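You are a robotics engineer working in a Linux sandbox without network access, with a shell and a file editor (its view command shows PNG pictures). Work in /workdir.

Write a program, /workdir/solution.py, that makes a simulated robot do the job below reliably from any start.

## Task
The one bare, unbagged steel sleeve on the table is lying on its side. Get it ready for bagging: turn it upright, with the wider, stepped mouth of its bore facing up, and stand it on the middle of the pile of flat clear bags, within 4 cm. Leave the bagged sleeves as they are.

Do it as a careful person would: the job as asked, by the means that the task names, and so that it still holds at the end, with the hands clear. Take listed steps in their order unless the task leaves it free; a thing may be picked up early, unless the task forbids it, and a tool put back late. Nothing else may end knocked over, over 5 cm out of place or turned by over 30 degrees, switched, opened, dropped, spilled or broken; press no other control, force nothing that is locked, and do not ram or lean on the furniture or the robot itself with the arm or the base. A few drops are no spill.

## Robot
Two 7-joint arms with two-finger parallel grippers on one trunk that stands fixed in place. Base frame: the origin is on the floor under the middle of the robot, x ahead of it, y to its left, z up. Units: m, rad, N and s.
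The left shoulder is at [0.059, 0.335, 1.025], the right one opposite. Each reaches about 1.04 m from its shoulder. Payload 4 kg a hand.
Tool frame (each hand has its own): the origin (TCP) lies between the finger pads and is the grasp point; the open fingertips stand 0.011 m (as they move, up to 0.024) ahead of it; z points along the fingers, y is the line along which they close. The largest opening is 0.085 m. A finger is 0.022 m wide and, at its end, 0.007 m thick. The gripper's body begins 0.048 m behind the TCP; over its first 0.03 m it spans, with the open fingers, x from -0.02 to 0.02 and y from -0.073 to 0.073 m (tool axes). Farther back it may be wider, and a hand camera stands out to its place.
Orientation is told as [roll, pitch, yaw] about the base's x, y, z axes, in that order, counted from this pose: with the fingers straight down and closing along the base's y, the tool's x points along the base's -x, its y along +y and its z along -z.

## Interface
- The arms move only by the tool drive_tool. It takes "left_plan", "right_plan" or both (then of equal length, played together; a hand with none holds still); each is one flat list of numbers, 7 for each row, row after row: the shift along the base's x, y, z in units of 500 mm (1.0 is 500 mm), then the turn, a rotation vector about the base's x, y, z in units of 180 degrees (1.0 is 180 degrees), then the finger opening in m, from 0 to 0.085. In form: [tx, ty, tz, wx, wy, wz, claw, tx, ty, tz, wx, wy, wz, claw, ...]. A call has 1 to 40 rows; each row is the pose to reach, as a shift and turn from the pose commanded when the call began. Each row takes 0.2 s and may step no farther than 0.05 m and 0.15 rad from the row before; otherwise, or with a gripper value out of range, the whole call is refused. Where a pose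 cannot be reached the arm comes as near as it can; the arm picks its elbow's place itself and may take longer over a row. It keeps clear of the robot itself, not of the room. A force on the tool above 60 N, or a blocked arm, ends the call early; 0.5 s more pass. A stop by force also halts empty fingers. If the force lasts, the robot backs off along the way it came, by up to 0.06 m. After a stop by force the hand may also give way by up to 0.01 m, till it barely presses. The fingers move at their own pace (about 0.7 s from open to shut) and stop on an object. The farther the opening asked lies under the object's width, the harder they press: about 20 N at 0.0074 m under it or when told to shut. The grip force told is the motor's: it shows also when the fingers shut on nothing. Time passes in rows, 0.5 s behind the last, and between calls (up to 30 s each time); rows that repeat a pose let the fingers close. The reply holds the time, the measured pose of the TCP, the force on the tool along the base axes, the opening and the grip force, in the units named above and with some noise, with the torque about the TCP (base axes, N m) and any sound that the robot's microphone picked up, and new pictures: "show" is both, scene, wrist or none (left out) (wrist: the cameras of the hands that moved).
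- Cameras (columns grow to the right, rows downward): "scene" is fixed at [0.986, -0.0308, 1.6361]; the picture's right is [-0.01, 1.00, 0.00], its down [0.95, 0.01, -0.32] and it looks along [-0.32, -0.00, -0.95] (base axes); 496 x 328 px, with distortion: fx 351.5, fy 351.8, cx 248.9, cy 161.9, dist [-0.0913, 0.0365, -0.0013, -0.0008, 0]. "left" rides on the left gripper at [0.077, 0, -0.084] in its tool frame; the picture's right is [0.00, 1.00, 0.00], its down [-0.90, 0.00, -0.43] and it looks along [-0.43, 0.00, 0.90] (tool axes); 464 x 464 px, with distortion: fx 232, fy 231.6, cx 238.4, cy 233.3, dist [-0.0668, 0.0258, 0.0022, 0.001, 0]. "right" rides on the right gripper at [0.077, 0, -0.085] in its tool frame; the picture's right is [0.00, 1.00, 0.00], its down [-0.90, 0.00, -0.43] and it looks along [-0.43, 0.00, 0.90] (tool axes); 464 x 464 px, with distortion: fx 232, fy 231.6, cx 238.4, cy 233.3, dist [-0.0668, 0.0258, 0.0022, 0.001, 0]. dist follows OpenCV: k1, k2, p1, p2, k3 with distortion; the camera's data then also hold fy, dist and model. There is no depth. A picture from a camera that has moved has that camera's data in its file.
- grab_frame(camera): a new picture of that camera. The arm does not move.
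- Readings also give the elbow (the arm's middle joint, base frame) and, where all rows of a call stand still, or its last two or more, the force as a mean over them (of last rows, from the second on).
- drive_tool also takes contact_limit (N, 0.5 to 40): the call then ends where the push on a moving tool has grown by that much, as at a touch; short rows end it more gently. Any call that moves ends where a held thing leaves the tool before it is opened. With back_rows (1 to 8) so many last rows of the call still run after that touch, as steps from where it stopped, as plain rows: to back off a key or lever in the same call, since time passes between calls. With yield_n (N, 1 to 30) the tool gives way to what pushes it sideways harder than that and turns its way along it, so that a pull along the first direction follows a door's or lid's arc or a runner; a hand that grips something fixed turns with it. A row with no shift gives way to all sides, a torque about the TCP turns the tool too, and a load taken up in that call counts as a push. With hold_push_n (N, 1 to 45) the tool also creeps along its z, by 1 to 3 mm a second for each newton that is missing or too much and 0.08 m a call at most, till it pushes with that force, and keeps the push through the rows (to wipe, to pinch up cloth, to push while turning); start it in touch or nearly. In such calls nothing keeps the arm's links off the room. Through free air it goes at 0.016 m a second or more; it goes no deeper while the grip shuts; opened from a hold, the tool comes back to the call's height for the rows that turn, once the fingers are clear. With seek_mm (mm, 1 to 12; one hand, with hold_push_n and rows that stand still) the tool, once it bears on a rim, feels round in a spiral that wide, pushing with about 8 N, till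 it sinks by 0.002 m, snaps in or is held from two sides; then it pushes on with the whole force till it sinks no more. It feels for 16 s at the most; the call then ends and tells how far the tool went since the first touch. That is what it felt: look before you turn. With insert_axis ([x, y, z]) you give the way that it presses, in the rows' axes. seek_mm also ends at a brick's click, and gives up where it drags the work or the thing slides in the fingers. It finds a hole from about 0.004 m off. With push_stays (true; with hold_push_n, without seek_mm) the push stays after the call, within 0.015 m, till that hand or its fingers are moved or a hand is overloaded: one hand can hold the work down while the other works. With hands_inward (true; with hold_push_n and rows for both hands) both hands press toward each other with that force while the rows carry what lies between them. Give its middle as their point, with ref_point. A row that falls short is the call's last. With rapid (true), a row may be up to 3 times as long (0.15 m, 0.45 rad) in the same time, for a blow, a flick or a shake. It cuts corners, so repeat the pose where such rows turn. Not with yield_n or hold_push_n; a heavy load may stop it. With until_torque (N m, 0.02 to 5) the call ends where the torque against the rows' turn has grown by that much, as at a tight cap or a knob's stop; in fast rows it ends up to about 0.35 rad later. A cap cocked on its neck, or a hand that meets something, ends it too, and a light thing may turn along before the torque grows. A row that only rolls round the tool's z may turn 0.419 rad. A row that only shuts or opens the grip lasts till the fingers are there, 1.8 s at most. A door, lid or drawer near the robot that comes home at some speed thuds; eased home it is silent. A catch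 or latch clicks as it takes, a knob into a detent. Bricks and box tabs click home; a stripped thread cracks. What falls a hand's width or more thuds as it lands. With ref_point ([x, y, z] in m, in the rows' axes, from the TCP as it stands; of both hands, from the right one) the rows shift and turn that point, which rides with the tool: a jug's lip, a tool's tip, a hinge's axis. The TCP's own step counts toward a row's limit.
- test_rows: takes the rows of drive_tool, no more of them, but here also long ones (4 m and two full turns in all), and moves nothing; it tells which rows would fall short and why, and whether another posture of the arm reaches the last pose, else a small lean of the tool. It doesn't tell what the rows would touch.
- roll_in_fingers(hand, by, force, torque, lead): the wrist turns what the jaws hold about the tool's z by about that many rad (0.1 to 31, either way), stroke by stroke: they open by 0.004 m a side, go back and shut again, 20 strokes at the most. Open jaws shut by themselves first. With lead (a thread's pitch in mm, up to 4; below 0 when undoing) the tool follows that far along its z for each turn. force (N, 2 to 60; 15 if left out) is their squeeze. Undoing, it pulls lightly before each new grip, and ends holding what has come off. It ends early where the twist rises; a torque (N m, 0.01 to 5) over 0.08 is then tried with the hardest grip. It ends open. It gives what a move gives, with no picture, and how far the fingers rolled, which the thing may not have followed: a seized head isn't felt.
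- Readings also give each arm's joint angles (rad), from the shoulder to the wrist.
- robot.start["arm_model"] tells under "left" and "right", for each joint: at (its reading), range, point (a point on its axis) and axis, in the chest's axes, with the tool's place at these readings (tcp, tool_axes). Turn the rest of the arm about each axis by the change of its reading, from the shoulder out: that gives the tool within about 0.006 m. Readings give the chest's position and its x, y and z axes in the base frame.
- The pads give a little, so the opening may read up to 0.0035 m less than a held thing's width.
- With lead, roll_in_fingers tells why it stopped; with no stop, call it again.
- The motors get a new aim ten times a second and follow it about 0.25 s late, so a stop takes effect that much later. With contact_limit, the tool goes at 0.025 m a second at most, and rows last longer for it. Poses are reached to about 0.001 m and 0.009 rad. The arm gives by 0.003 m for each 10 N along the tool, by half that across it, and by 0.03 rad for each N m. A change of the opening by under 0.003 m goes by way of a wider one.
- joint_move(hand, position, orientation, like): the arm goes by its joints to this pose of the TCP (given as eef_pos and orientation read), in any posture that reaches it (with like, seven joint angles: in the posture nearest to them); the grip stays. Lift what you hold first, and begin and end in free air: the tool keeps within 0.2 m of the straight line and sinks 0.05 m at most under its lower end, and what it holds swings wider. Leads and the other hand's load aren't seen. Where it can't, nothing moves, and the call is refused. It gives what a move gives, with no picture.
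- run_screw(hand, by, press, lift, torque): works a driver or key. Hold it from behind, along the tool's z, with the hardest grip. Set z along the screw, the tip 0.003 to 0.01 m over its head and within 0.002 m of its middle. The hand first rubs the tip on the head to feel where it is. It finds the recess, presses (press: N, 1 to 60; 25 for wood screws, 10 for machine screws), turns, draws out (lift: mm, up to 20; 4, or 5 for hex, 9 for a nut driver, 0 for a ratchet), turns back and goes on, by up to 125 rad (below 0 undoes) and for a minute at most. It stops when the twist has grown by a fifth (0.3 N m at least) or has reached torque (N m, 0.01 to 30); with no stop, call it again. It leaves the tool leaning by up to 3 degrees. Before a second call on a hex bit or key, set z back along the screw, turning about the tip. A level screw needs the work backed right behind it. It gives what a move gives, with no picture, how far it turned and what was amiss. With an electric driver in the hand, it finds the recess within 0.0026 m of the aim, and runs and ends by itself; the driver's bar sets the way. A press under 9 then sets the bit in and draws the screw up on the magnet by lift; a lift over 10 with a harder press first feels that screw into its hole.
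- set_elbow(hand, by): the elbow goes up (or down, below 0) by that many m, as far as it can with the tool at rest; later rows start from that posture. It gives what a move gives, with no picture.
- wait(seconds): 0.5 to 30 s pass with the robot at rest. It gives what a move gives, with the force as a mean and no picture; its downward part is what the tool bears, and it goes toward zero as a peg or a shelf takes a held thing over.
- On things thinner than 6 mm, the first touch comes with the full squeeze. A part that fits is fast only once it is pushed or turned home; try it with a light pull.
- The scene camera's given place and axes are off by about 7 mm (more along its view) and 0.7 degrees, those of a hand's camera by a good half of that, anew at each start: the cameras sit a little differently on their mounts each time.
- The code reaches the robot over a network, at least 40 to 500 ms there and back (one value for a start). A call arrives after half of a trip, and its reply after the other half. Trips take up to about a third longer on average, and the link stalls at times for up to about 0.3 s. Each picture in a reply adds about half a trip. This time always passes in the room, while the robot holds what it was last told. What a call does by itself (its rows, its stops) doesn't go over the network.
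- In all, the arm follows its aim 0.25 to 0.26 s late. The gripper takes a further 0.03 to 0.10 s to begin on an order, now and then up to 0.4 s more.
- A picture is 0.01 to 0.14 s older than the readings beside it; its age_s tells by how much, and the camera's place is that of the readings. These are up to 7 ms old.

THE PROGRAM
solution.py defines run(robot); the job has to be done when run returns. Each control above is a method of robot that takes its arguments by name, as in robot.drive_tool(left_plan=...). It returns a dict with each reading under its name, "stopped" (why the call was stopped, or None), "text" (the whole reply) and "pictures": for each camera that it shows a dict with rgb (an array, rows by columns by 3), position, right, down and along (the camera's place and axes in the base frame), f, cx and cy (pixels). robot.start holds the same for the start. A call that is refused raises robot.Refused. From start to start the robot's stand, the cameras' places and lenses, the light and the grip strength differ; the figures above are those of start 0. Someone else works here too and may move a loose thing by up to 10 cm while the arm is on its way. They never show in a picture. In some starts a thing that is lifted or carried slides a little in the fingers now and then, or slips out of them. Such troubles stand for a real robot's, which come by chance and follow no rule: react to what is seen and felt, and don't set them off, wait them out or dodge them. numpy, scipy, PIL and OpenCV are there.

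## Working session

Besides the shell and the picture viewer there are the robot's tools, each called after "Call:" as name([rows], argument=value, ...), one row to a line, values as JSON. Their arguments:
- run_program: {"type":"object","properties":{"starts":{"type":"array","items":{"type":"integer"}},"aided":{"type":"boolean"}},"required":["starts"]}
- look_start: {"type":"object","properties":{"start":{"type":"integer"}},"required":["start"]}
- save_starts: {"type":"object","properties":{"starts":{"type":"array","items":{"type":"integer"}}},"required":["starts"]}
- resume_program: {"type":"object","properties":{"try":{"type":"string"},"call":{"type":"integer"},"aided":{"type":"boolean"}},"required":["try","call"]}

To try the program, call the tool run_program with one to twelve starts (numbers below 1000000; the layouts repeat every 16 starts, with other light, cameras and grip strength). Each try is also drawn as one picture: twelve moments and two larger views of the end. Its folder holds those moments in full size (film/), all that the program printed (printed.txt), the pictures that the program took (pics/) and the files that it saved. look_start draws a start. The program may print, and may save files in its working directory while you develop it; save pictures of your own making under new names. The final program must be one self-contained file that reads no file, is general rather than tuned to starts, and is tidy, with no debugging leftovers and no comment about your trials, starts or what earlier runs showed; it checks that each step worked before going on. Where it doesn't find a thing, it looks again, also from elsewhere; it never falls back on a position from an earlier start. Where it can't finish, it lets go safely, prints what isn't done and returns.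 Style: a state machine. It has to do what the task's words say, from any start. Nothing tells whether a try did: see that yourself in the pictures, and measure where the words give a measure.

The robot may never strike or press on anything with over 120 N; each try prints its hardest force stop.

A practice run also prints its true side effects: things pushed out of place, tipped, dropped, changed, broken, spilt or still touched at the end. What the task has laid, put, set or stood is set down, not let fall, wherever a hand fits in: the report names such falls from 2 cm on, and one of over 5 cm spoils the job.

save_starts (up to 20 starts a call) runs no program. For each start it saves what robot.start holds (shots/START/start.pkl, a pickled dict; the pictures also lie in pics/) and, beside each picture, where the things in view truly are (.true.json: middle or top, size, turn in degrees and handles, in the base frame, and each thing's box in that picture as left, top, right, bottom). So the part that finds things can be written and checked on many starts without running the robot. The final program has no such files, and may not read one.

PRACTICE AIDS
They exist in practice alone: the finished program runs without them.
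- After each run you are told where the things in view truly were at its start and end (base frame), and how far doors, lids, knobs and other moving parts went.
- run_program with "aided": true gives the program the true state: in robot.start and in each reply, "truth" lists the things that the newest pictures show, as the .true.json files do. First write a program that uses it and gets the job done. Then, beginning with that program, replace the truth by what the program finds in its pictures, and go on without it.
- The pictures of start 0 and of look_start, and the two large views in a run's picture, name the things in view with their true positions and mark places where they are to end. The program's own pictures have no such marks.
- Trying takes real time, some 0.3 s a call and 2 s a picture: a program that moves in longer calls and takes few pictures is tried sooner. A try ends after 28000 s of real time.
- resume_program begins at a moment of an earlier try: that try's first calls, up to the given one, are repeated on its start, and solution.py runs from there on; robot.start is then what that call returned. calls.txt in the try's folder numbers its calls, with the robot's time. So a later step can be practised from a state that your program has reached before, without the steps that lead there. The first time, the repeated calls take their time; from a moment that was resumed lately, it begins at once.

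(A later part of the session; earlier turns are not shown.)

View /workdir/w/m.png

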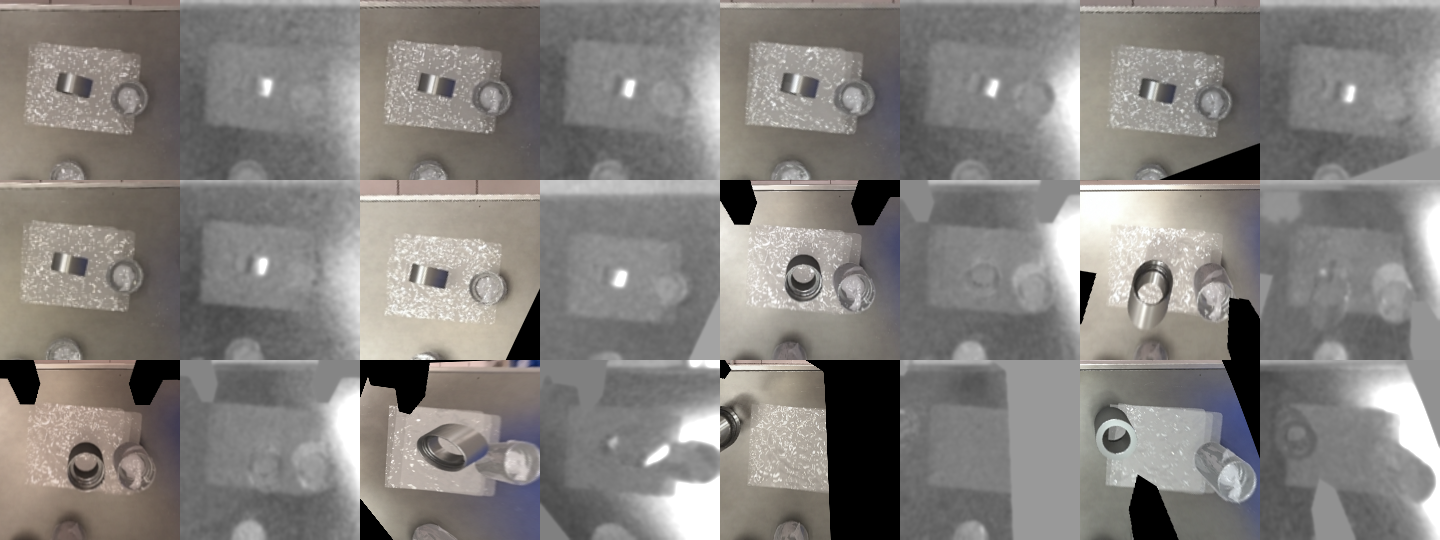

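```bash
cd /workdir && ls -la . src w && cat src/p0_head.py src/p1_vision.py
```

```text
.:
total 64
drwxr-xr-x  8 agent agent  4096 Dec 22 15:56 .
drwxr-xr-x 22 root  root   4096 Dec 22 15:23 ..
drwxr-xr-x  2 agent agent  4096 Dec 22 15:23 pics
drwxr-xr-x 26 agent agent  4096 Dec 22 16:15 runs
drwxr-xr-x 38 agent agent  4096 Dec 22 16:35 shots
-rw-r--r--  1 agent agent 32515 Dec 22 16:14 solution.py
drwxr-xr-x  2 agent agent  4096 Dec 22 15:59 src
drwxr-xr-x  3 agent agent  4096 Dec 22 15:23 start0
drwxr-xr-x  2 agent agent  4096 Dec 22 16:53 w

src:
total 44
drwxr-xr-x 2 agent agent  4096 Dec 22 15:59 .
drwxr-xr-x 8 agent agent  4096 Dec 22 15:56 ..
-rw-r--r-- 1 agent agent  3378 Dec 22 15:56 p0_head.py
-rw-r--r-- 1 agent agent 12836 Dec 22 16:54 p1_vision.py
-rw-r--r-- 1 agent agent 13837 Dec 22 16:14 p3_plan.py

w:
total 264432
drwxr-xr-x 2 agent agent      4096 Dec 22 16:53 .
drwxr-xr-x 8 agent agent      4096 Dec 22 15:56 ..
-rw-r--r-- 1 agent agent      1389 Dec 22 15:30 base.py
-rw-r--r-- 1 agent agent       296 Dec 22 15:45 cam.py
-rw-r--r-- 1 agent agent    357953 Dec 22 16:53 cands.pkl
-rw-r--r-- 1 agent agent       640 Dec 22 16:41 cands.py
-rw-r--r-- 1 agent agent       694 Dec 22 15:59 collect.py
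-rw-r--r-- 1 agent agent 256506741 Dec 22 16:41 data.pkl
-rw-r--r-- 1 agent agent      2495 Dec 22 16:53 f2.py
-rw-r--r-- 1 agent agent      1172 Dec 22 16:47 feats.py
-rw-r--r-- 1 agent agent      1545 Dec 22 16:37 lib.py
-rw-r--r-- 1 agent agent    836286 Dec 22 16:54 m.png
-rw-r--r-- 1 agent agent      2184 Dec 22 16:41 mkdata.py
-rw-r--r-- 1 agent agent       614 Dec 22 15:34 mont.py
-rw-r--r-- 1 agent agent    304395 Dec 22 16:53 rows.pkl
-rw-r--r-- 1 agent agent   3035884 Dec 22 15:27 sc0.png
-rw-r--r-- 1 agent agent   3180507 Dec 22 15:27 sc1.png
-rw-r--r-- 1 agent agent   3235278 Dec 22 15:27 sc2.png
-rw-r--r-- 1 agent agent   3241300 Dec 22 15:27 sc3.png
-rw-r--r-- 1 agent agent      1875 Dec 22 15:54 scan.py
-rw-r--r-- 1 agent agent      4913 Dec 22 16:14 scramble.py
-rw-r--r-- 1 agent agent      2504 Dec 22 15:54 v0.py
"""Stand the bare steel sleeve, stepped mouth up, on the middle of the pile of clear bags.

The sleeve is found by fitting its outline to the edges in the pictures. A leaning hand grips it
across its diameter and rolls half a turn, which brings it upright; where one grip cannot do that,
the sleeve is laid down and gripped anew. Poses are 4 x 4 matrices in the base frame, and a
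sleeve's z axis points out of its stepped mouth. Units are m, rad and N.
"""
import itertools
from collections import namedtuple

import cv2
import numpy as np
from scipy.ndimage import maximum_filter1d
from scipy.spatial import ConvexHull
from scipy.spatial.transform import Rotation

# The work. Circles on the sleeve are (radius, height along its axis).
RADIUS, LENGTH = 0.034, 0.035
OUTER_CIRCLES = ((0.0338, 0.0172), (0.034, -0.0165))
INNER_CIRCLES = ((0.023, -0.016), (0.0232, 0.0045), (0.0303, 0.0105))
APERTURES = ((0.023, -0.0165), (0.023, 0.0045), (0.032, 0.0175))
PILE_SIZE = np.array([0.170, 0.224])
BAGGED_RADIUS, BAGGED_HEIGHT = 0.036, 0.040
CRATE_HEIGHT = 0.115
NOMINAL_BENCH_HEIGHT = 0.767
WORK_AREA = ((0.55, 1.20), (-0.55, 0.55))

UP = np.array([0.0, 0.0, 1.0])
FINGERS_DOWN = np.diag([-1.0, 1.0, -1.0])
OPEN = 0.085


# ---------------------------------------------------------------------------------- geometry

def norm(v):
    return np.linalg.norm(v, axis=-1)


def unit(v):
    return v / (norm(v)[..., None] + 1e-12)


def dot(a, b):
    return np.sum(a * b, axis=-1)


def grid(*axes):
    return np.stack(np.meshgrid(*axes, indexing="ij"), axis=-1).reshape(-1, len(axes))


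def heading(yaw):
    return np.stack([np.cos(yaw), np.sin(yaw), np.zeros_like(yaw)], axis=-1)


def make_pose(rotation, position=(0, 0, 0)):
    pose = np.eye(4)
    pose[:3, :3], pose[:3, 3] = rotation, position
    return pose


def turn(axis, angle):
    return Rotation.from_euler(axis, angle).as_matrix()


def shifted(pose, shift):
    return make_pose(pose[:3, :3], pose[:3, 3] + shift)


def transform(poses, points):
    return points @ np.swapaxes(poses[..., :3, :3], -1, -2) + poses[..., None, :3, 3]


def turn_between(a, b):
    return Rotation.from_matrix(b[:3, :3] @ a[:3, :3].T).as_rotvec()


def sleeve_pose(centre, axis):
    y = unit(np.cross(UP, axis)) if abs(axis[2]) < 0.999 else unit(np.cross(axis, [1.0, 0, 0]))
    return make_pose(np.column_stack([np.cross(y, axis), y, axis]), centre)


def stands(sleeve):
    return abs(sleeve[2, 2]) > 0.7


def centre_height(standing):
    return LENGTH / 2 if standing else RADIUS


def hand_boxes(opening):
    """Boxes (x, y and z ranges in the tool frame) that enclose the hand."""
    pad = opening / 2
    tip = np.interp(opening, (0.035, 0.068, OPEN), (0.023, 0.018, 0.011))
    boxes = [((-0.020, 0.020), (-0.040, 0.040), (-0.100, -0.048)),      # palm
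             ((-0.036, 0.036), (-0.036, 0.036), (-0.200, -0.100)),      # wrist
             ((0.064, 0.092), (-0.015, 0.015), (-0.113, -0.086)),       # camera
             ((0.036, 0.082), (-0.047, 0.047), (-0.165, -0.137)),       # wrist sensor
             ((-0.053, -0.030), (-0.016, 0.016), (-0.118, -0.083))]     # connector
    for side in (-1, 1):
        boxes.append(((-0.011, 0.011), (side * pad, side * (pad + 0.012)), (tip - 0.037, tip)))
        boxes.append(((-0.018, 0.018), (side * pad, side * (pad + 0.031)), (-0.092, tip - 0.039)))
    return boxes


# ------------------------------------------------------------------------------------ vision

Sighting = namedtuple("Sighting", "bareness outline mouth_known pose")


class View:
    """A picture with its camera model; `hide` masks what the robot itself covers."""

    def __init__(self, picture):
        self.lens = picture
        self.rgb = np.asarray(picture["rgb"], np.float32)
        self.grey = self.rgb.mean(axis=2)
        self.pose = make_pose(np.column_stack([picture[k] for k in ("right", "down", "along")]),
                              picture["position"])
        self.clear = np.ones_like(self.grey)
        self.edge_maps = {}

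    @property
    def eye(self):
        return self.pose[:3, 3]

    def project(self, points):
        local = ((points - self.eye) @ self.pose[:3, :3]).astype(np.float32)
        depth = np.maximum(local[..., 2], 1e-3)
        x, y = np.clip(local[..., 0] / depth, -3, 3), np.clip(local[..., 1] / depth, -3, 3)
        k1, k2, p1, p2, k3 = map(float, self.lens.get("dist", np.zeros(5)))
        r2 = np.minimum(x * x + y * y, 2.5)
        gain = 1 + r2 * (k1 + r2 * (k2 + r2 * k3))
        u = x * gain + 2 * p1 * x * y + p2 * (r2 + 2 * x * x)
        v = y * gain + 2 * p2 * x * y + p1 * (r2 + 2 * y * y)
        return np.stack([self.lens["cx"] + self.lens["f"] * u,
                         self.lens["cy"] + self.lens.get("fy", self.lens["f"]) * v], axis=-1)

    def pixels_per_metre(self, point):
        return self.lens["f"] / max((point - self.eye) @ self.pose[:3, 2], 0.05)

    def is_close(self, point):
        return norm(point - self.eye) < 0.5

    def hide(self, corners):
        cv2.fillConvexPoly(self.clear, cv2.convexHull(self.project(corners).astype(np.int32)), 0)

    def edge_map(self, blur):
        """Thin edges as vectors of twice their direction, spread over about `blur` pixels."""
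        blur = 0.8 * 1.25 ** round(np.log(max(blur, 0.8) / 0.8) / np.log(1.25))
        if blur not in self.edge_maps:
            smoothing = max(0.7, 0.35 * blur)
            grey = cv2.GaussianBlur(self.grey, (0, 0), smoothing)
            gx, gy = cv2.Scharr(grey, -1, 1, 0) / 32, cv2.Scharr(grey, -1, 0, 1) / 32
            slope = np.hypot(gx, gy) + 1e-6
            rows, cols = np.indices(grey.shape, np.float32)
            weight = 1 / (slope ** 2 + (0.0175 * (grey + 20) / smoothing) ** 2)
            for way in (-1, 1):
                weight *= slope >= cv2.remap(slope, cols + way * gx / slope,
                                             rows + way * gy / slope, cv2.INTER_LINEAR)
            edges = np.dstack([weight * (gx * gx - gy * gy), weight * 2 * gx * gy])
            edges = cv2.GaussianBlur(edges, (0, 0), blur) * 2.5 * blur
            self.edge_maps[blur] = edges / np.maximum(1, norm(edges))[..., None]
        return self.edge_maps[blur]

    def edge_support(self, points, strokes, blur):
        """How well the edges follow short strokes (-1 to 1), and their visible length in pixels."""
        pixels = self.project(points)
        step = (self.project(points + 0.1 * strokes) - pixels) * 10
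        du, dv = step[..., 0], step[..., 1]
        square = du * du + dv * dv + 1e-9
        edges = sample(self.edge_map(blur), pixels)
        support = (edges[..., 0] * (dv * dv - du * du) - edges[..., 1] * 2 * du * dv) / square
        return support, np.sqrt(square), sample(self.clear, pixels)


def sample(image, pixels):
    return cv2.remap(image, pixels.astype(np.float32), None, cv2.INTER_LINEAR)


def climb(rate, start, directions, tolerances):
    """Pattern search for the best `rate(trials, tolerance)`, coarse to fine."""
    moves = grid(*[(0, -1, 1)] * len(directions)) @ np.asarray(directions, float)
    best, score = np.asarray(start, float), 0.0
    for tolerance, stride in itertools.product(tolerances, (0.7, 0.35)):
        for _ in range(8):
            trials = best + moves * tolerance * stride
            scores = rate(trials, tolerance)
            best, score = trials[scores.argmax()], scores.max()
            if scores.argmax() == 0:
                break
    return best, score


def camera_error(view, tool):
    """The hand camera's offset from its given place (tool axes), from the open fingertips."""
    corners = np.array([[0.011, 0.0495, -0.016], [0.011, 0.0495, 0.007], [0.011, 0.0425, 0.007],
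                        [-0.011, 0.0425, 0.007], [-0.011, 0.0425, -0.024]])
    sides = [(a * flip, b * flip) for a, b in zip(corners, corners[1:])
             for flip in (np.array([1, 1, 1]), np.array([1, -1, 1]))]
    points = np.concatenate([np.linspace(a, b, 10)[1:-1] for a, b in sides])
    strokes = np.repeat([(b - a) / 9 for a, b in sides], 8, axis=0) @ tool[:3, :3].T

    def rate(offsets, tolerance):
        blur = tolerance * view.pixels_per_metre(tool[:3, 3])
        return view.edge_support(transform(tool, points - offsets[:, None]), strokes, blur)[0].mean(1)

    offsets = grid(*[np.linspace(-0.014, 0.014, 15)] * 3)
    best, score = climb(rate, offsets[rate(offsets, 0.0012).argmax()], 2 * np.eye(3), (0.0006, 0.0003))
    return best if score > 0.3 else np.zeros(3)


def facing(centres, axes, eye):
    """The eye's height along and distance from each axis, and unit vectors toward and across it."""
    sight = (eye - centres)[:, None]
    height = dot(sight, axes[:, None])
    sideways = sight - height[..., None] * axes[:, None] + 1e-7
    return height, norm(sideways), unit(sideways), np.cross(axes[:, None], unit(sideways))


def outline(centres, axes, eye, count):
    """Points, strokes and their visibility on each sleeve's circles and on its two flanks."""
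    eye_height, eye_radius, toward, across = facing(centres, axes, eye)
    axes = axes[:, None]
    angle = (np.arange(count) + 0.5) * 2 * np.pi / count
    cos, sin = np.cos(angle), np.sin(angle)
    radial = cos[:, None] * toward + sin[:, None] * across
    tangent = (cos[:, None] * across - sin[:, None] * toward) * 2 * np.pi / count
    curves = []
    for radius, height in OUTER_CIRCLES:
        seen = (eye_radius * cos > radius) | (eye_height / height > 1)
        curves.append((radius * radial + height * axes, radius * tangent, seen))
    for radius, height in INNER_CIRCLES:
        seen = np.abs(eye_height) > LENGTH / 2
        for bore, level in APERTURES:
            part = (level - height) / (eye_height - height + 1e-9)
            passes = np.hypot(radius * cos * (1 - part) + eye_radius * part, radius * sin * (1 - part))
            seen = seen & ((part <= 0) | (passes < bore + 0.001))
        curves.append((radius * radial + height * axes, radius * tangent, seen))
    graze = np.minimum(RADIUS / eye_radius, 1)[..., None]
    flank = graze * toward + np.sqrt(1 - graze ** 2) * np.sign(sin)[:, None] * across
    along = np.tile(np.linspace(-0.42, 0.42, count // 2), 2)[:, None] * LENGTH
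    curves.append((RADIUS * flank + along * axes, np.repeat(axes, count, 1) * 2 * LENGTH / count,
                   np.repeat(eye_radius > RADIUS, count, 1)))
    points, strokes, seen = (np.concatenate(part, axis=1) for part in zip(*curves))
    return points + centres[:, None], strokes, seen


def rate_sleeves(view, centres, axes, tolerance, count=48):
    """The share of each supposed outline that the edges bear out; its weakest side counts most."""
    points, strokes, seen = outline(centres, axes, view.eye, count)
    blur = tolerance * view.pixels_per_metre(centres.mean(axis=0))
    support, length, clear = view.edge_support(points, strokes, blur)
    across = facing(centres, axes, view.eye)[3][:, 0]
    plane = np.stack([across, np.cross(unit(view.eye - centres), across)], axis=2)
    place, run = (points - centres[:, None]) @ plane, np.abs(strokes @ plane)
    side = np.where(run[..., 0] > run[..., 1], place[..., 1] > 0, 2 + (place[..., 0] > 0))
    borne, whole = support * clear * length * seen, (0.5 + 0.5 * clear) * length * seen
    shares = np.array([dot(borne, side == k) / (dot(whole, side == k) + 1e-6) for k in range(4)])
    return 0.65 * shares.mean(axis=0) + 0.35 * shares.min(axis=0)


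def wall_sheen(view, centres, axes):
    """How much more each outer wall's brightness varies around than along it, as bare steel's does."""
    _, eye_radius, toward, across = facing(centres, axes, view.eye)
    angle = (np.arccos(np.minimum(RADIUS / eye_radius, 1)) * np.linspace(-0.7, 0.7, 12))[..., None]
    ring = centres[:, None] + RADIUS * (np.cos(angle) * toward + np.sin(angle) * across)
    pixels = [view.project(ring + height * axes[:, None]) for height in np.linspace(-0.3, 0.3, 4) * LENGTH]
    wall = np.log([sample(view.grey, row) + 20 for row in pixels])
    weight = np.min([sample(view.clear, row) for row in pixels], axis=0) + 1e-6
    weight /= weight.sum(axis=1, keepdims=True)
    shade = wall.mean(axis=0)
    around = np.sqrt(dot(weight, (shade - dot(weight, shade)[:, None]) ** 2))
    return around / (dot(weight, wall.std(axis=0)) + 0.03)


def paleness(view, sleeve):
    """The sleeve's darkest parts against its brightest and its surroundings; a bag makes it pale."""
    ring = heading(np.arange(48) * np.pi / 24)

    def shades(points):
        pixels = view.project(transform(sleeve, points)[None])
        return sample(view.grey, pixels)[sample(view.clear, pixels) > 0.99]

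    body = shades(np.vstack([radius * ring + height * UP for radius, height
                             in grid((0.024, 0.028, 0.032), (-0.014, -0.005, 0.005, 0.014))]))
    around = shades(1.5 * RADIUS * ring)
    if not len(body) or not len(around):
        return 1.0
    return 2 * np.percentile(body, 10) / (np.percentile(body, 85) + np.median(around) + 1)


def fit_resting(view, sleeve, tolerances=(0.003, 0.0015, 0.0008)):
    """Refine the pose of a standing or lying sleeve; its height too, where the view shows it."""
    centre, axis = sleeve[:3, 3], sleeve[:3, 2]
    sight = unit(centre - view.eye)

    def axes(trials):
        return np.tile(UP * np.sign(axis[2]), (len(trials), 1)) if stands(sleeve) else heading(trials[:, 3])

    directions = [[1, 0, 0, 0], [0, 1, 0, 0]]
    if view.is_close(centre) and abs(sight @ axis) > 0.3:
        directions.append([*(3 * sight), 0])
    if not stands(sleeve):
        directions.append([0, 0, 0, 1 / RADIUS])
    best, score = climb(lambda trials, tolerance: rate_sleeves(view, trials[:, :3], axes(trials), tolerance),
                        [*centre, np.arctan2(axis[1], axis[0])], directions, tolerances)
    return score, sleeve_pose(best[:3], axes(best[None])[0])


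def examine(view, guess):
    """Fit a resting sleeve both ways round and judge whether it is the bare one."""
    fits = [fit_resting(view, sleeve_pose(guess[:3, 3], way * guess[:3, 2])) for way in (1, -1)]
    worse, (score, pose) = sorted(fits, key=lambda fit: fit[0])
    reverse = fit_resting(view, sleeve_pose(pose[:3, 3], -pose[:3, 2]), (0.0015, 0.0008))
    lead = abs(score - max(worse[0], reverse[0]))
    if reverse[0] > score:
        score, pose = reverse
    if stands(pose):
        bonus = np.interp(paleness(view, pose), (0.4, 0.6), (0.15, -0.15))
    else:
        bonus = 0.04 * min(wall_sheen(view, pose[None, :3, 3], pose[None, :3, 2])[0], 7)
    mouth_known = (view.is_close(pose[:3, 3]) and lead > 0.025
                   and abs(unit(view.eye - pose[:3, 3]) @ pose[:3, 2]) > 0.3)
    return Sighting(score + bonus, score, mouth_known, pose)


def find_sleeves(view, area, bench, standing, limit):
    """The best matches for a standing or a lying sleeve within an area of the bench."""
    places = grid(*[np.arange(low, high, 0.006) for low, high in area], [bench + centre_height(standing)])
    blur = 0.0035 * view.pixels_per_metre(places.mean(axis=0))
    busy = cv2.GaussianBlur(norm(view.edge_map(blur)), (0, 0), 5 * blur) * view.clear * ~blue_mask(view)
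    places = places[sample(busy, view.project(places[:, None]))[:, 0] > 0.1]
    if not len(places):
        return []
    # An odd count lets the reversed axes fall between the others.
    axes = np.array([UP, -UP]) if standing else heading(np.arange(27) * 2 * np.pi / 27)
    scores = np.zeros((len(axes), len(places)))
    for row, axis in enumerate(axes):
        axis = np.tile(axis, (len(places), 1))
        scores[row] = rate_sleeves(view, places, axis, 0.0035, 16)
        if not standing:
            scores[row] *= 1 - 1 / (1.5 + wall_sheen(view, places, axis))
    found = []
    while len(found) < limit and scores.max() > 0.15:
        row, column = np.unravel_index(scores.argmax(), scores.shape)
        found.append(examine(view, sleeve_pose(places[column], axes[row])))
        scores[np.ix_(np.abs(axes @ axes[row]) > 0.9, norm(places - places[column]) < 0.03)] = 0
    return found


def blue_mask(view):
    red, green, blue = np.moveaxis(view.rgb, 2, 0)
    return (blue > 2.2 * red + 15) & (blue > 1.4 * green)
```

```bash
cd /workdir && cat src/p3_plan.py && cat w/scramble.py w/collect.py
```

```text
# ---------------------------------------------------------------------------------- planning

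Obstacle = namedtuple("Obstacle", "middle sides height")    # an upright convex prism on the bench
Grip = namedtuple("Grip", "pose width opening")             # pose: the sleeve in the tool frame
Transfer = namedtuple("Transfer", "cost arm grip pick place")

SPINS = np.array([make_pose(turn("z", angle)) for angle in np.radians(np.arange(0, 360, 7.5))])
GRIPS = [Grip(make_pose(turn("y", angle), (0, 0, -0.002)), 2 * RADIUS, OPEN)
         for angle in np.radians(np.arange(0, 360, 5))]
GRIPS += [Grip(make_pose(turn("x", angle), (0, 0, 0.026)), LENGTH, LENGTH + 0.025)
          for angle in (-np.pi / 2, np.pi / 2)]
REGRIP_COST = 6.0


def prism(footprint, height):
    return Obstacle(footprint.mean(axis=0), ConvexHull(footprint).equations, height)


def round_obstacle(centre, radius, height):
    return prism(centre[:2] + radius * heading(np.arange(16) * np.pi / 8)[:, :2], height)


def sleeve_points(pose):
    rim = RADIUS * heading(np.arange(24) * np.pi / 12)
    return transform(pose, np.vstack([rim + UP * LENGTH / 2, rim - UP * LENGTH / 2]))


def sleeve_obstacle(sleeve):
    return prism(sleeve_points(sleeve)[:, :2], 2 * centre_height(stands(sleeve)))


def hand_points(opening):
    return np.vstack([grid(*[np.linspace(a, b, 2 + int(abs(b - a) / 0.035)) for a, b in box])
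                      for box in hand_boxes(opening)])


def clearance(poses, points, bench, obstacles):
    """For each pose, the least gap between the points it carries and the bench or an obstacle."""
    points = transform(poses, points)
    height = points[..., 2] - bench
    gap = height.copy()
    for obstacle in obstacles:
        low = height < obstacle.height + 0.05
        beside = (points[low][:, :2] @ obstacle.sides[:, :2].T + obstacle.sides[:, 2]).max(axis=1)
        gap[low] = np.minimum(gap[low], np.maximum(beside, height[low] - obstacle.height))
    return gap.min(axis=-1)


def hold_options(arms, sleeve, grip, bench, obstacles):
    """All tool poses that hold a resting sleeve with this grip, and their cost for each arm."""
    poses = sleeve @ SPINS @ np.linalg.inv(grip.pose)
    costs = np.array([arm.strain(poses) for arm in arms]) + 4 * poses[:, 2, 1] ** 2
    usable = np.isfinite(costs).any(axis=0)
    if usable.any():
        near = [o for o in obstacles if (o.sides @ [*sleeve[:2, 3], 1]).max() < 0.2]
        gap = clearance(poses[usable], hand_points(grip.opening), bench, near)
        costs[:, usable] += np.where(gap > 0.001, np.maximum(0, 1 - gap / 0.012) ** 2 * 2, np.inf)
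        gap = clearance(poses[usable], hand_points(grip.opening), bench - 1, [o._replace(height=o.height + 1) for o in near])
        costs[:, usable] += np.maximum(0, 1 - gap / 0.02) ** 2 * 3
    return poses, costs


def best_holds(arms, sleeve, bench, obstacles):
    """The cheapest tool pose and its cost, indexed [grip, arm]."""
    options = [hold_options(arms, sleeve, grip, bench, obstacles) for grip in GRIPS]
    return (np.array([poses[costs.argmin(axis=1)] for poses, costs in options]),
            np.array([costs.min(axis=1) for _, costs in options]))


def plan_transfers(arms, sleeve, goals, rests, bench, obstacles):
    """Pick-and-place moves that lead to a goal, directly or by way of rests; cheapest first.

    `goals` pairs each upright pose with a cost; `rests` are lying poses for gripping anew.
    """
    picks, pick_costs = best_holds(arms, sleeve, bench, obstacles)
    hides_mouth = np.array([grip.pose[0, 2] < 0 for grip in GRIPS])
    pick_costs = pick_costs + 0.7 * hides_mouth[:, None]
    targets = [pose for pose, _ in goals] + rests
    places, costs = map(np.array, zip(*(best_holds(arms, pose, bench, obstacles) for pose in targets)))
    remaining = np.array([cost for _, cost in goals] + [np.inf] * len(rests))
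    for _ in range(3):
        onward = (costs + remaining[:, None, None]).min(axis=0)
        remaining[len(goals):] = REGRIP_COST + (costs + onward).min(axis=(1, 2))[len(goals):]
    totals = pick_costs + costs + remaining[:, None, None]
    transfers = [Transfer(totals[t, g, a], arms[a], GRIPS[g], picks[g, a], places[t, g, a])
                 for t, g, a in np.argwhere(np.isfinite(totals))]
    return sorted(transfers, key=lambda transfer: transfer.cost)


def lean(direction):
    """The tool's axes when it leans from straight down to `direction` without rolling."""
    axis = np.cross(-UP, direction)
    return Rotation.from_rotvec(unit(axis) * np.arctan2(norm(axis), -direction[2])).as_matrix() @ FINGERS_DOWN


def roll_of(pose):
    rolled = lean(pose[:3, 2]).T @ pose[:3, :3]
    return np.arctan2(rolled[1, 0], rolled[0, 0])


def wrapped(angle):
    return (angle + np.pi) % (2 * np.pi) - np.pi


def path_between(start, end, step, roll=None):
    """Eased poses from start to end, at most `step` apart; by default the roll is the short one."""
    roll = wrapped(roll_of(end) - roll_of(start)) if roll is None else roll
    shift, swing = end[:3, 3] - start[:3, 3], end[:3, 2] - start[:3, 2]
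    count = 1 + int(1.35 * max(norm(shift) / step, (abs(roll) + 1.3 * norm(swing)) / 0.14))
    parts = np.arange(1, count + 1) / count
    parts -= 0.35 * np.sin(2 * np.pi * parts) / (2 * np.pi)
    return [make_pose(lean(unit(start[:3, 2] + part * swing)) @ turn("z", roll_of(start) + part * roll),
                      start[:3, 3] + part * shift) for part in parts]


def raised(path, points, margin, bench, obstacles):
    """The path lifted just enough, and smoothly, for the points to keep a margin."""
    poses, lift = np.array(path), np.zeros(len(path))
    for _ in range(80):
        tight = clearance(poses, points, bench, obstacles) < margin
        if not tight.any():
            break
        lift += 0.002 * tight
        poses[tight, 2, 3] += 0.002
    order = np.arange(len(path))
    lift = (lift - 0.008 * np.abs(order[:, None] - order)).max(axis=1)
    return [shifted(pose, UP * height) for pose, height in zip(path, lift)]


def viewpoints(arms, target, axis, bench, obstacles):
    """Tool poses whose camera sees the target, into a mouth on `axis` if given; best first."""
    options = []
    angles = grid(np.radians(np.arange(-75, 76, 15)), np.radians(np.arange(10, 71, 10)),
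                  np.radians(np.arange(0, 360, 20)))
    rotations = [lean(np.sin(tilt) * heading(yaw) - np.cos(tilt) * UP) @ turn("z", roll)
                 for yaw, tilt, roll in angles]
    for arm in arms:
        focus = transform(arm.camera, np.array([[0, 0.01, 0.25]]))[0]
        poses = np.array([make_pose(rotation, target - rotation @ focus) for rotation in rotations])
        sight = unit(target - (poses @ arm.camera)[:, :3, 3])
        costs = arm.strain(poses) + 8 * (sight[:, 2] + 0.72) ** 2
        costs += 0.15 * np.array([norm(turn_between(arm.pose, pose)) for pose in poses])
        costs += 2 * norm(poses[:, :3, 3] - arm.pose[:3, 3])
        if axis is not None:
            costs += 10 * np.maximum(0, 0.85 - np.abs(sight @ axis)) ** 2
        usable = np.isfinite(costs)
        usable[usable] = clearance(poses[usable], hand_points(OPEN), bench, obstacles) > 0.03
        usable &= clearance(poses, hand_points(OPEN), bench, []) > 2 * RADIUS + 0.015
        options += [(cost, arm, pose) for cost, pose in zip(costs[usable], poses[usable])]
    return [option[1:] for option in sorted(options, key=lambda option: option[0])]


# -------------------------------------------------------------------------------------- arms

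class Arm:
    """One arm: its commanded pose, its reach and its hand camera."""

    def __init__(self, robot, side):
        self.robot, self.side, self.reply = robot, side, robot.start
        self.outward = 1 if side == "left" else -1
        model = robot.start["arm_model"][side]
        joints = np.array([model["point"][i] for i in (1, 3, 5)] + [model["tcp"]])
        self.shoulder = robot.start["chest position"] + joints[0] @ np.array(robot.start["chest axes"])
        self.upper_arm, self.forearm, self.hand_length = norm(np.diff(joints, axis=0))
        self.pose, self.opening = self.measured_pose(), OPEN
        self.rest = make_pose(FINGERS_DOWN @ turn("z", -0.5 * self.outward), self.shoulder + [0.38, 0, 0])
        view = View(robot.start["pictures"][side])
        self.given_camera = np.linalg.inv(self.pose) @ view.pose
        self.camera = shifted(self.given_camera, camera_error(view, self.pose))

    def reading(self, name):
        return self.reply[f"{self.side}_{name}"]

    def measured_pose(self):
        return make_pose(turn("xyz", self.reading("orientation")) @ FINGERS_DOWN, self.reading("eef_pos"))

    def look(self):
        """A new picture from the hand camera, and the tool pose that goes with it."""
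        view = View(self.robot.grab_frame(camera=self.side)["pictures"][self.side])
        tool = view.pose @ np.linalg.inv(self.given_camera)
        view.pose = tool @ self.camera
        boxes = hand_boxes(self.reading("opening"))
        for box in boxes[:1] + boxes[-4:]:
            view.hide(transform(tool, grid(*box)))
        return view, tool

    def hide_in(self, view):
        tool = self.measured_pose()
        wrist = tool[:3, 3] - self.hand_length * tool[:3, 2]
        thickness = grid(*[(-0.045, 0.045)] * 3)
        for end in (np.array(self.reading("elbow")), tool[:3, 3] - 0.15 * tool[:3, 2]):
            view.hide(np.vstack([wrist + thickness, end + thickness]))
        for box in hand_boxes(self.reading("opening")):
            view.hide(transform(tool, grid(*box)))

    def strain(self, poses):
        """A cost for how awkward each tool pose is; infinite when out of reach."""
        pointing = poses[:, :3, 2]
        reach = poses[:, :3, 3] - self.hand_length * pointing - self.shoulder
        span, forward = norm(reach), unit(reach)
        slack = self.upper_arm + self.forearm - span
        ahead = np.minimum((span ** 2 + self.forearm ** 2 - self.upper_arm ** 2) / (2 * span), self.forearm)
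        elbow_side = np.array([0, 0.4 * self.outward, 1])
        elbow_side = unit(elbow_side - (forward @ elbow_side)[:, None] * forward)
        forearm = unit(ahead[:, None] * forward - np.sqrt(np.abs(self.forearm ** 2 - ahead ** 2))[:, None] * elbow_side)
        bend = np.arccos(np.clip(dot(forearm, pointing), -1, 1))
        to_roll_stop = np.arccos(np.clip(dot(unit(np.cross(forearm, pointing)), poses[:, :3, 1]), -1, 1))
        cost = (1.5 * np.maximum(0, 1 - slack / 0.05) ** 2 + 2 * np.maximum(0, bend - 1.3) ** 2
                + 2 * np.maximum(0, 1 - to_roll_stop / 0.5) ** 2)
        return np.where((slack > 0.008) & (bend < 1.95) & (pointing[:, 2] < -0.25), cost, np.inf)

    def rolls(self, start, end):
        """The two ways to roll from start to end, first the one that avoids the wrist's stop."""
        middle = -2.4 * self.outward
        roll = wrapped(roll_of(end) - middle) - wrapped(roll_of(start) - middle)
        return [way for way in (roll, roll - np.copysign(2 * np.pi, roll)) if abs(way) < 5.5]

    def plan(self, path, opening):
        rows = [[*((pose[:3, 3] - self.pose[:3, 3]) / 0.5), *(turn_between(self.pose, pose) / np.pi), opening]
                for pose in path]
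        return {f"{self.side}_plan": np.ravel(rows).tolist()}

    def can_follow(self, path):
        stride = 1 + len(path) // 36
        try:
            reply = self.robot.test_rows(**self.plan(path[::-stride][::-1], self.opening))
        except self.robot.Refused:
            return False
        return "fall short" not in reply["text"]

    def follow(self, path, opening=None, **options):
        """Drive along the path and settle; False if the arm was stopped or fell short."""
        self.opening = self.opening if opening is None else opening
        steps = []
        for start, end in zip([self.pose] + path, path):
            shift, rotation = end[:3, 3] - start[:3, 3], turn_between(start, end)
            count = 1 + int(max(norm(shift) / 0.048, norm(rotation) / 0.145))
            steps += [make_pose(Rotation.from_rotvec(part * rotation).as_matrix() @ start[:3, :3],
                                start[:3, 3] + part * shift) for part in np.arange(1, count + 1) / count]
        steps += steps[-1:] * 2
        for first in range(0, len(steps), 20):
            chunk = steps[first:first + 20]
            self.reply = self.robot.drive_tool(**self.plan(chunk, self.opening), **options)
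            self.pose, measured = chunk[-1], self.measured_pose()
            short = norm(measured[:3, 3] - self.pose[:3, 3]) > 0.008 or norm(turn_between(measured, self.pose)) > 0.06
            if self.reply["stopped"] or short:
                self.pose = measured
                return False
        return True

    def untangle(self):
        """From high above the bench, go by the joints to the rest pose in the starting posture."""
        posture = self.robot.start[f"{self.side}_joint angles"]
        if self.at_rest() and np.abs(np.subtract(self.reading("joint angles"), posture)).max() < 1.3:
            return True
        orientation = Rotation.from_matrix(self.rest[:3, :3] @ FINGERS_DOWN).as_euler("xyz")
        try:
            self.reply = self.robot.joint_move(hand=self.side, position=self.rest[:3, 3].tolist(),
                                               orientation=orientation.tolist(), like=list(posture))
        except self.robot.Refused:
            return False
        self.pose = self.measured_pose()
        return self.at_rest()

    def at_rest(self):
        return norm(self.pose[:3, 3] - self.rest[:3, 3]) < 0.02

    def slide(self, shift, step, **options):
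        return self.follow(path_between(self.pose, shifted(self.pose, shift), step), **options)

    def set_fingers(self, opening):
        return self.follow([self.pose] * 2, opening)


import pickle, sys, time
class Scr:
    """Development only: moves the sleeve about with the true state and logs pictures."""
    def __init__(s,robot,arms=None):
        s.r=robot; s.arms=arms or [Arm(robot,h) for h in ('left','right')]; s.log=[]
        s.rng=np.random.default_rng(int(robot.start['left_eef_pos'][0]*1e4+robot.start['left_eef_pos'][2]*1e6)+SEED)
        T=robot.start['truth']; t=[x for x in T if x['name']=='bare steel sleeve'][0]
        s.pile=np.array(t['centre'])+[0.004,0.029,-0.034]; s.bench=0.768
        s.S=sleeve_pose(np.array(t['centre']),heading(np.radians(t['yaw']-90)))
        d=s.pile-[0.872,0.038,0.768]
        s.obs=[round_obstacle(np.array(p)+d[:2],BAGGED_RADIUS,0.04) for p in ([0.891,0.118],[1.051,-0.003],[1.092,-0.098])]
        s.obs.append(prism((np.array([0.982,0.448,0])+d+grid((-.2,.2),(-.15,.15),[0])@turn('z',np.radians(20)).T)[:,:2],0.115))
        s.arm=None
    def truth(s,r):
        l=[x for x in r.get('truth',[]) if x['name']=='bare steel sleeve']
        if not l: print('no truth'); return
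        t=l[0]; ax=UP*np.sign(90-t['tilt']) if abs(t['tilt']-90)>45 else heading(np.radians(t['yaw']-90))
        if abs(t['tilt']-90)<45:
            if ax@s.S[:3,2]<0: ax=-ax
            if ax@s.S[:3,2]<0.9: print('AXIS DIFFERS',t,s.S[:3,2])
        print('truth',t['centre'],t['yaw'],t['tilt'],'expected',s.S[:3,3].round(3),s.S[:3,2].round(2))
        s.S=sleeve_pose(np.array(t['centre']),ax)
    def snap(s,tag,cam,upd=True):
        r=s.r.grab_frame(camera=cam)
        if upd: s.truth(r)
        s.log.append(dict(tag=tag,cam=cam,pic=r['pictures'][cam],truth=r.get('truth'),S=s.S.copy(),replies=[{k:v for k,v in a.reply.items() if k not in('pictures','truth')} for a in s.arms]))
    def travel(s,arm,end,opening=OPEN):
        for roll in arm.rolls(arm.pose,end):
            p=raised(path_between(arm.pose,end,0.045,roll),hand_points(OPEN),0.02,s.bench,s.obs+[sleeve_obstacle(s.S)])+[end]
            yield p
    def use(s,arm):
        for o in s.arms:
            if o is not arm and norm(o.pose[:3,3]-o.rest[:3,3])>0.01:
                for p in s.travel(o,o.rest):
                    if o.can_follow(p): print('park',o.side,o.follow(p,OPEN),o.reading('joint angles')); break
                else: print('CANNOT PARK')
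                print('untangle',o.untangle(),o.reading('joint angles'))
    def view(s,jit=0.04):
        for i,(arm,pose) in enumerate(viewpoints(s.arms,s.S[:3,3]+[*s.rng.normal(0,jit,2),0],s.S[:3,2],s.bench,s.obs)[:40:3]):
            s.use(arm)
            for p in s.travel(arm,pose):
                if arm.can_follow(p):
                    print('view',i,arm.side,arm.follow(p,OPEN),arm.reading('joint angles')); s.snap('view',arm.side); return
        print('NO VIEW')
    def bring(s,target,pics=True):
        for hop in range(5):
            if norm(s.S[:3,3]-target[:3,3])<0.015 and s.S[:3,2]@target[:3,2]>0.97: return True
            t0=time.process_time()
            spot=s.pile+[-0.01,-0.05,RADIUS]
            T=plan_transfers(s.arms,s.S,[(target,0)],[sleeve_pose(spot,heading(y)) for y in np.arange(24)*np.pi/12],s.bench,s.obs)
            print('plans',len(T),round(time.process_time()-t0,1))
            ok=None
            for i,t in enumerate(T[:25]):
                a=t.arm; s.use(a); pre=shifted(t.pick,-0.07*t.pick[:3,2])
                pts=np.vstack([hand_points(t.grip.width),sleeve_points(t.grip.pose)])
                for p in s.travel(a,pre):
                    if not a.can_follow(p+[t.pick]): continue
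                    for roll in a.rolls(t.pick,t.place):
                        c=raised([t.pick]+path_between(t.pick,t.place,0.02,roll),pts,0.012,s.bench,s.obs)
                        if a.can_follow(p+path_between(pre,t.pick,0.03)+c+[t.place]): ok=(p,c); break
                    if ok: break
                if ok: break
            if not ok: print('NO PLAN'); return False
            d=lambda P:(np.degrees([np.arctan2(P[1,2],P[0,2]),np.arccos(-P[2,2]),roll_of(P)]).round())
            print('transfer',i,round(t.cost,2),a.side,t.grip.pose[:3,2].round(2),d(t.pick),d(t.place),round(roll,2))
            res=[a.follow(p,t.grip.opening)]
            if pics: s.snap('pre',a.side)
            res+=[a.follow(path_between(pre,t.pick,0.01),contact_limit=8),a.set_fingers(t.grip.width-0.02),a.reading('opening'),a.reading('joint angles')]
            res+=[a.follow(c),a.reply['stopped'],a.reading('joint angles')]
            s.S=a.pose@t.grip.pose
            if pics: s.snap('held',a.side,False); s.log[-1]['grip']=tuple(t.grip)
            res+=[a.slide(-UP*(a.pose[2,3]-t.place[2,3]+0.006),0.003,contact_limit=5),round(a.pose[2,3]-t.place[2,3],4)]
            s.S=t.place@t.grip.pose
            res+=[a.set_fingers(t.grip.opening),a.slide(-0.07*a.pose[:3,2],0.02),a.reply['time_s']]
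            print(res); s.snap('back',a.side)
            if pics: s.view()
        return False
SEED=0
def run(robot):
    sys.stdout=open('out.txt','w'); s=Scr(robot)
    try:
        for kind in s.rng.permutation(['lie','lie','down','up']):
            xy=s.pile[:2]+[s.rng.uniform(-0.07,0.02),s.rng.uniform(-0.22,-0.03)]
            b=0.768 if xy[1]>s.pile[1]-0.13 else 0.765
            T=sleeve_pose(np.array([*xy,b+RADIUS]),heading(s.rng.uniform(0,6.28))) if kind=='lie' else sleeve_pose(np.array([*xy,b+LENGTH/2]),UP*(1 if kind=='up' else -1))
            print('== target',kind,T[:3,3].round(3),T[:3,2].round(2)); print(s.bring(T))
            s.use(None); s.snap('scene','scene')
    finally:
        pickle.dump((dict(robot.start),s.log),open('log.pkl','wb')); sys.stdout.flush()
```

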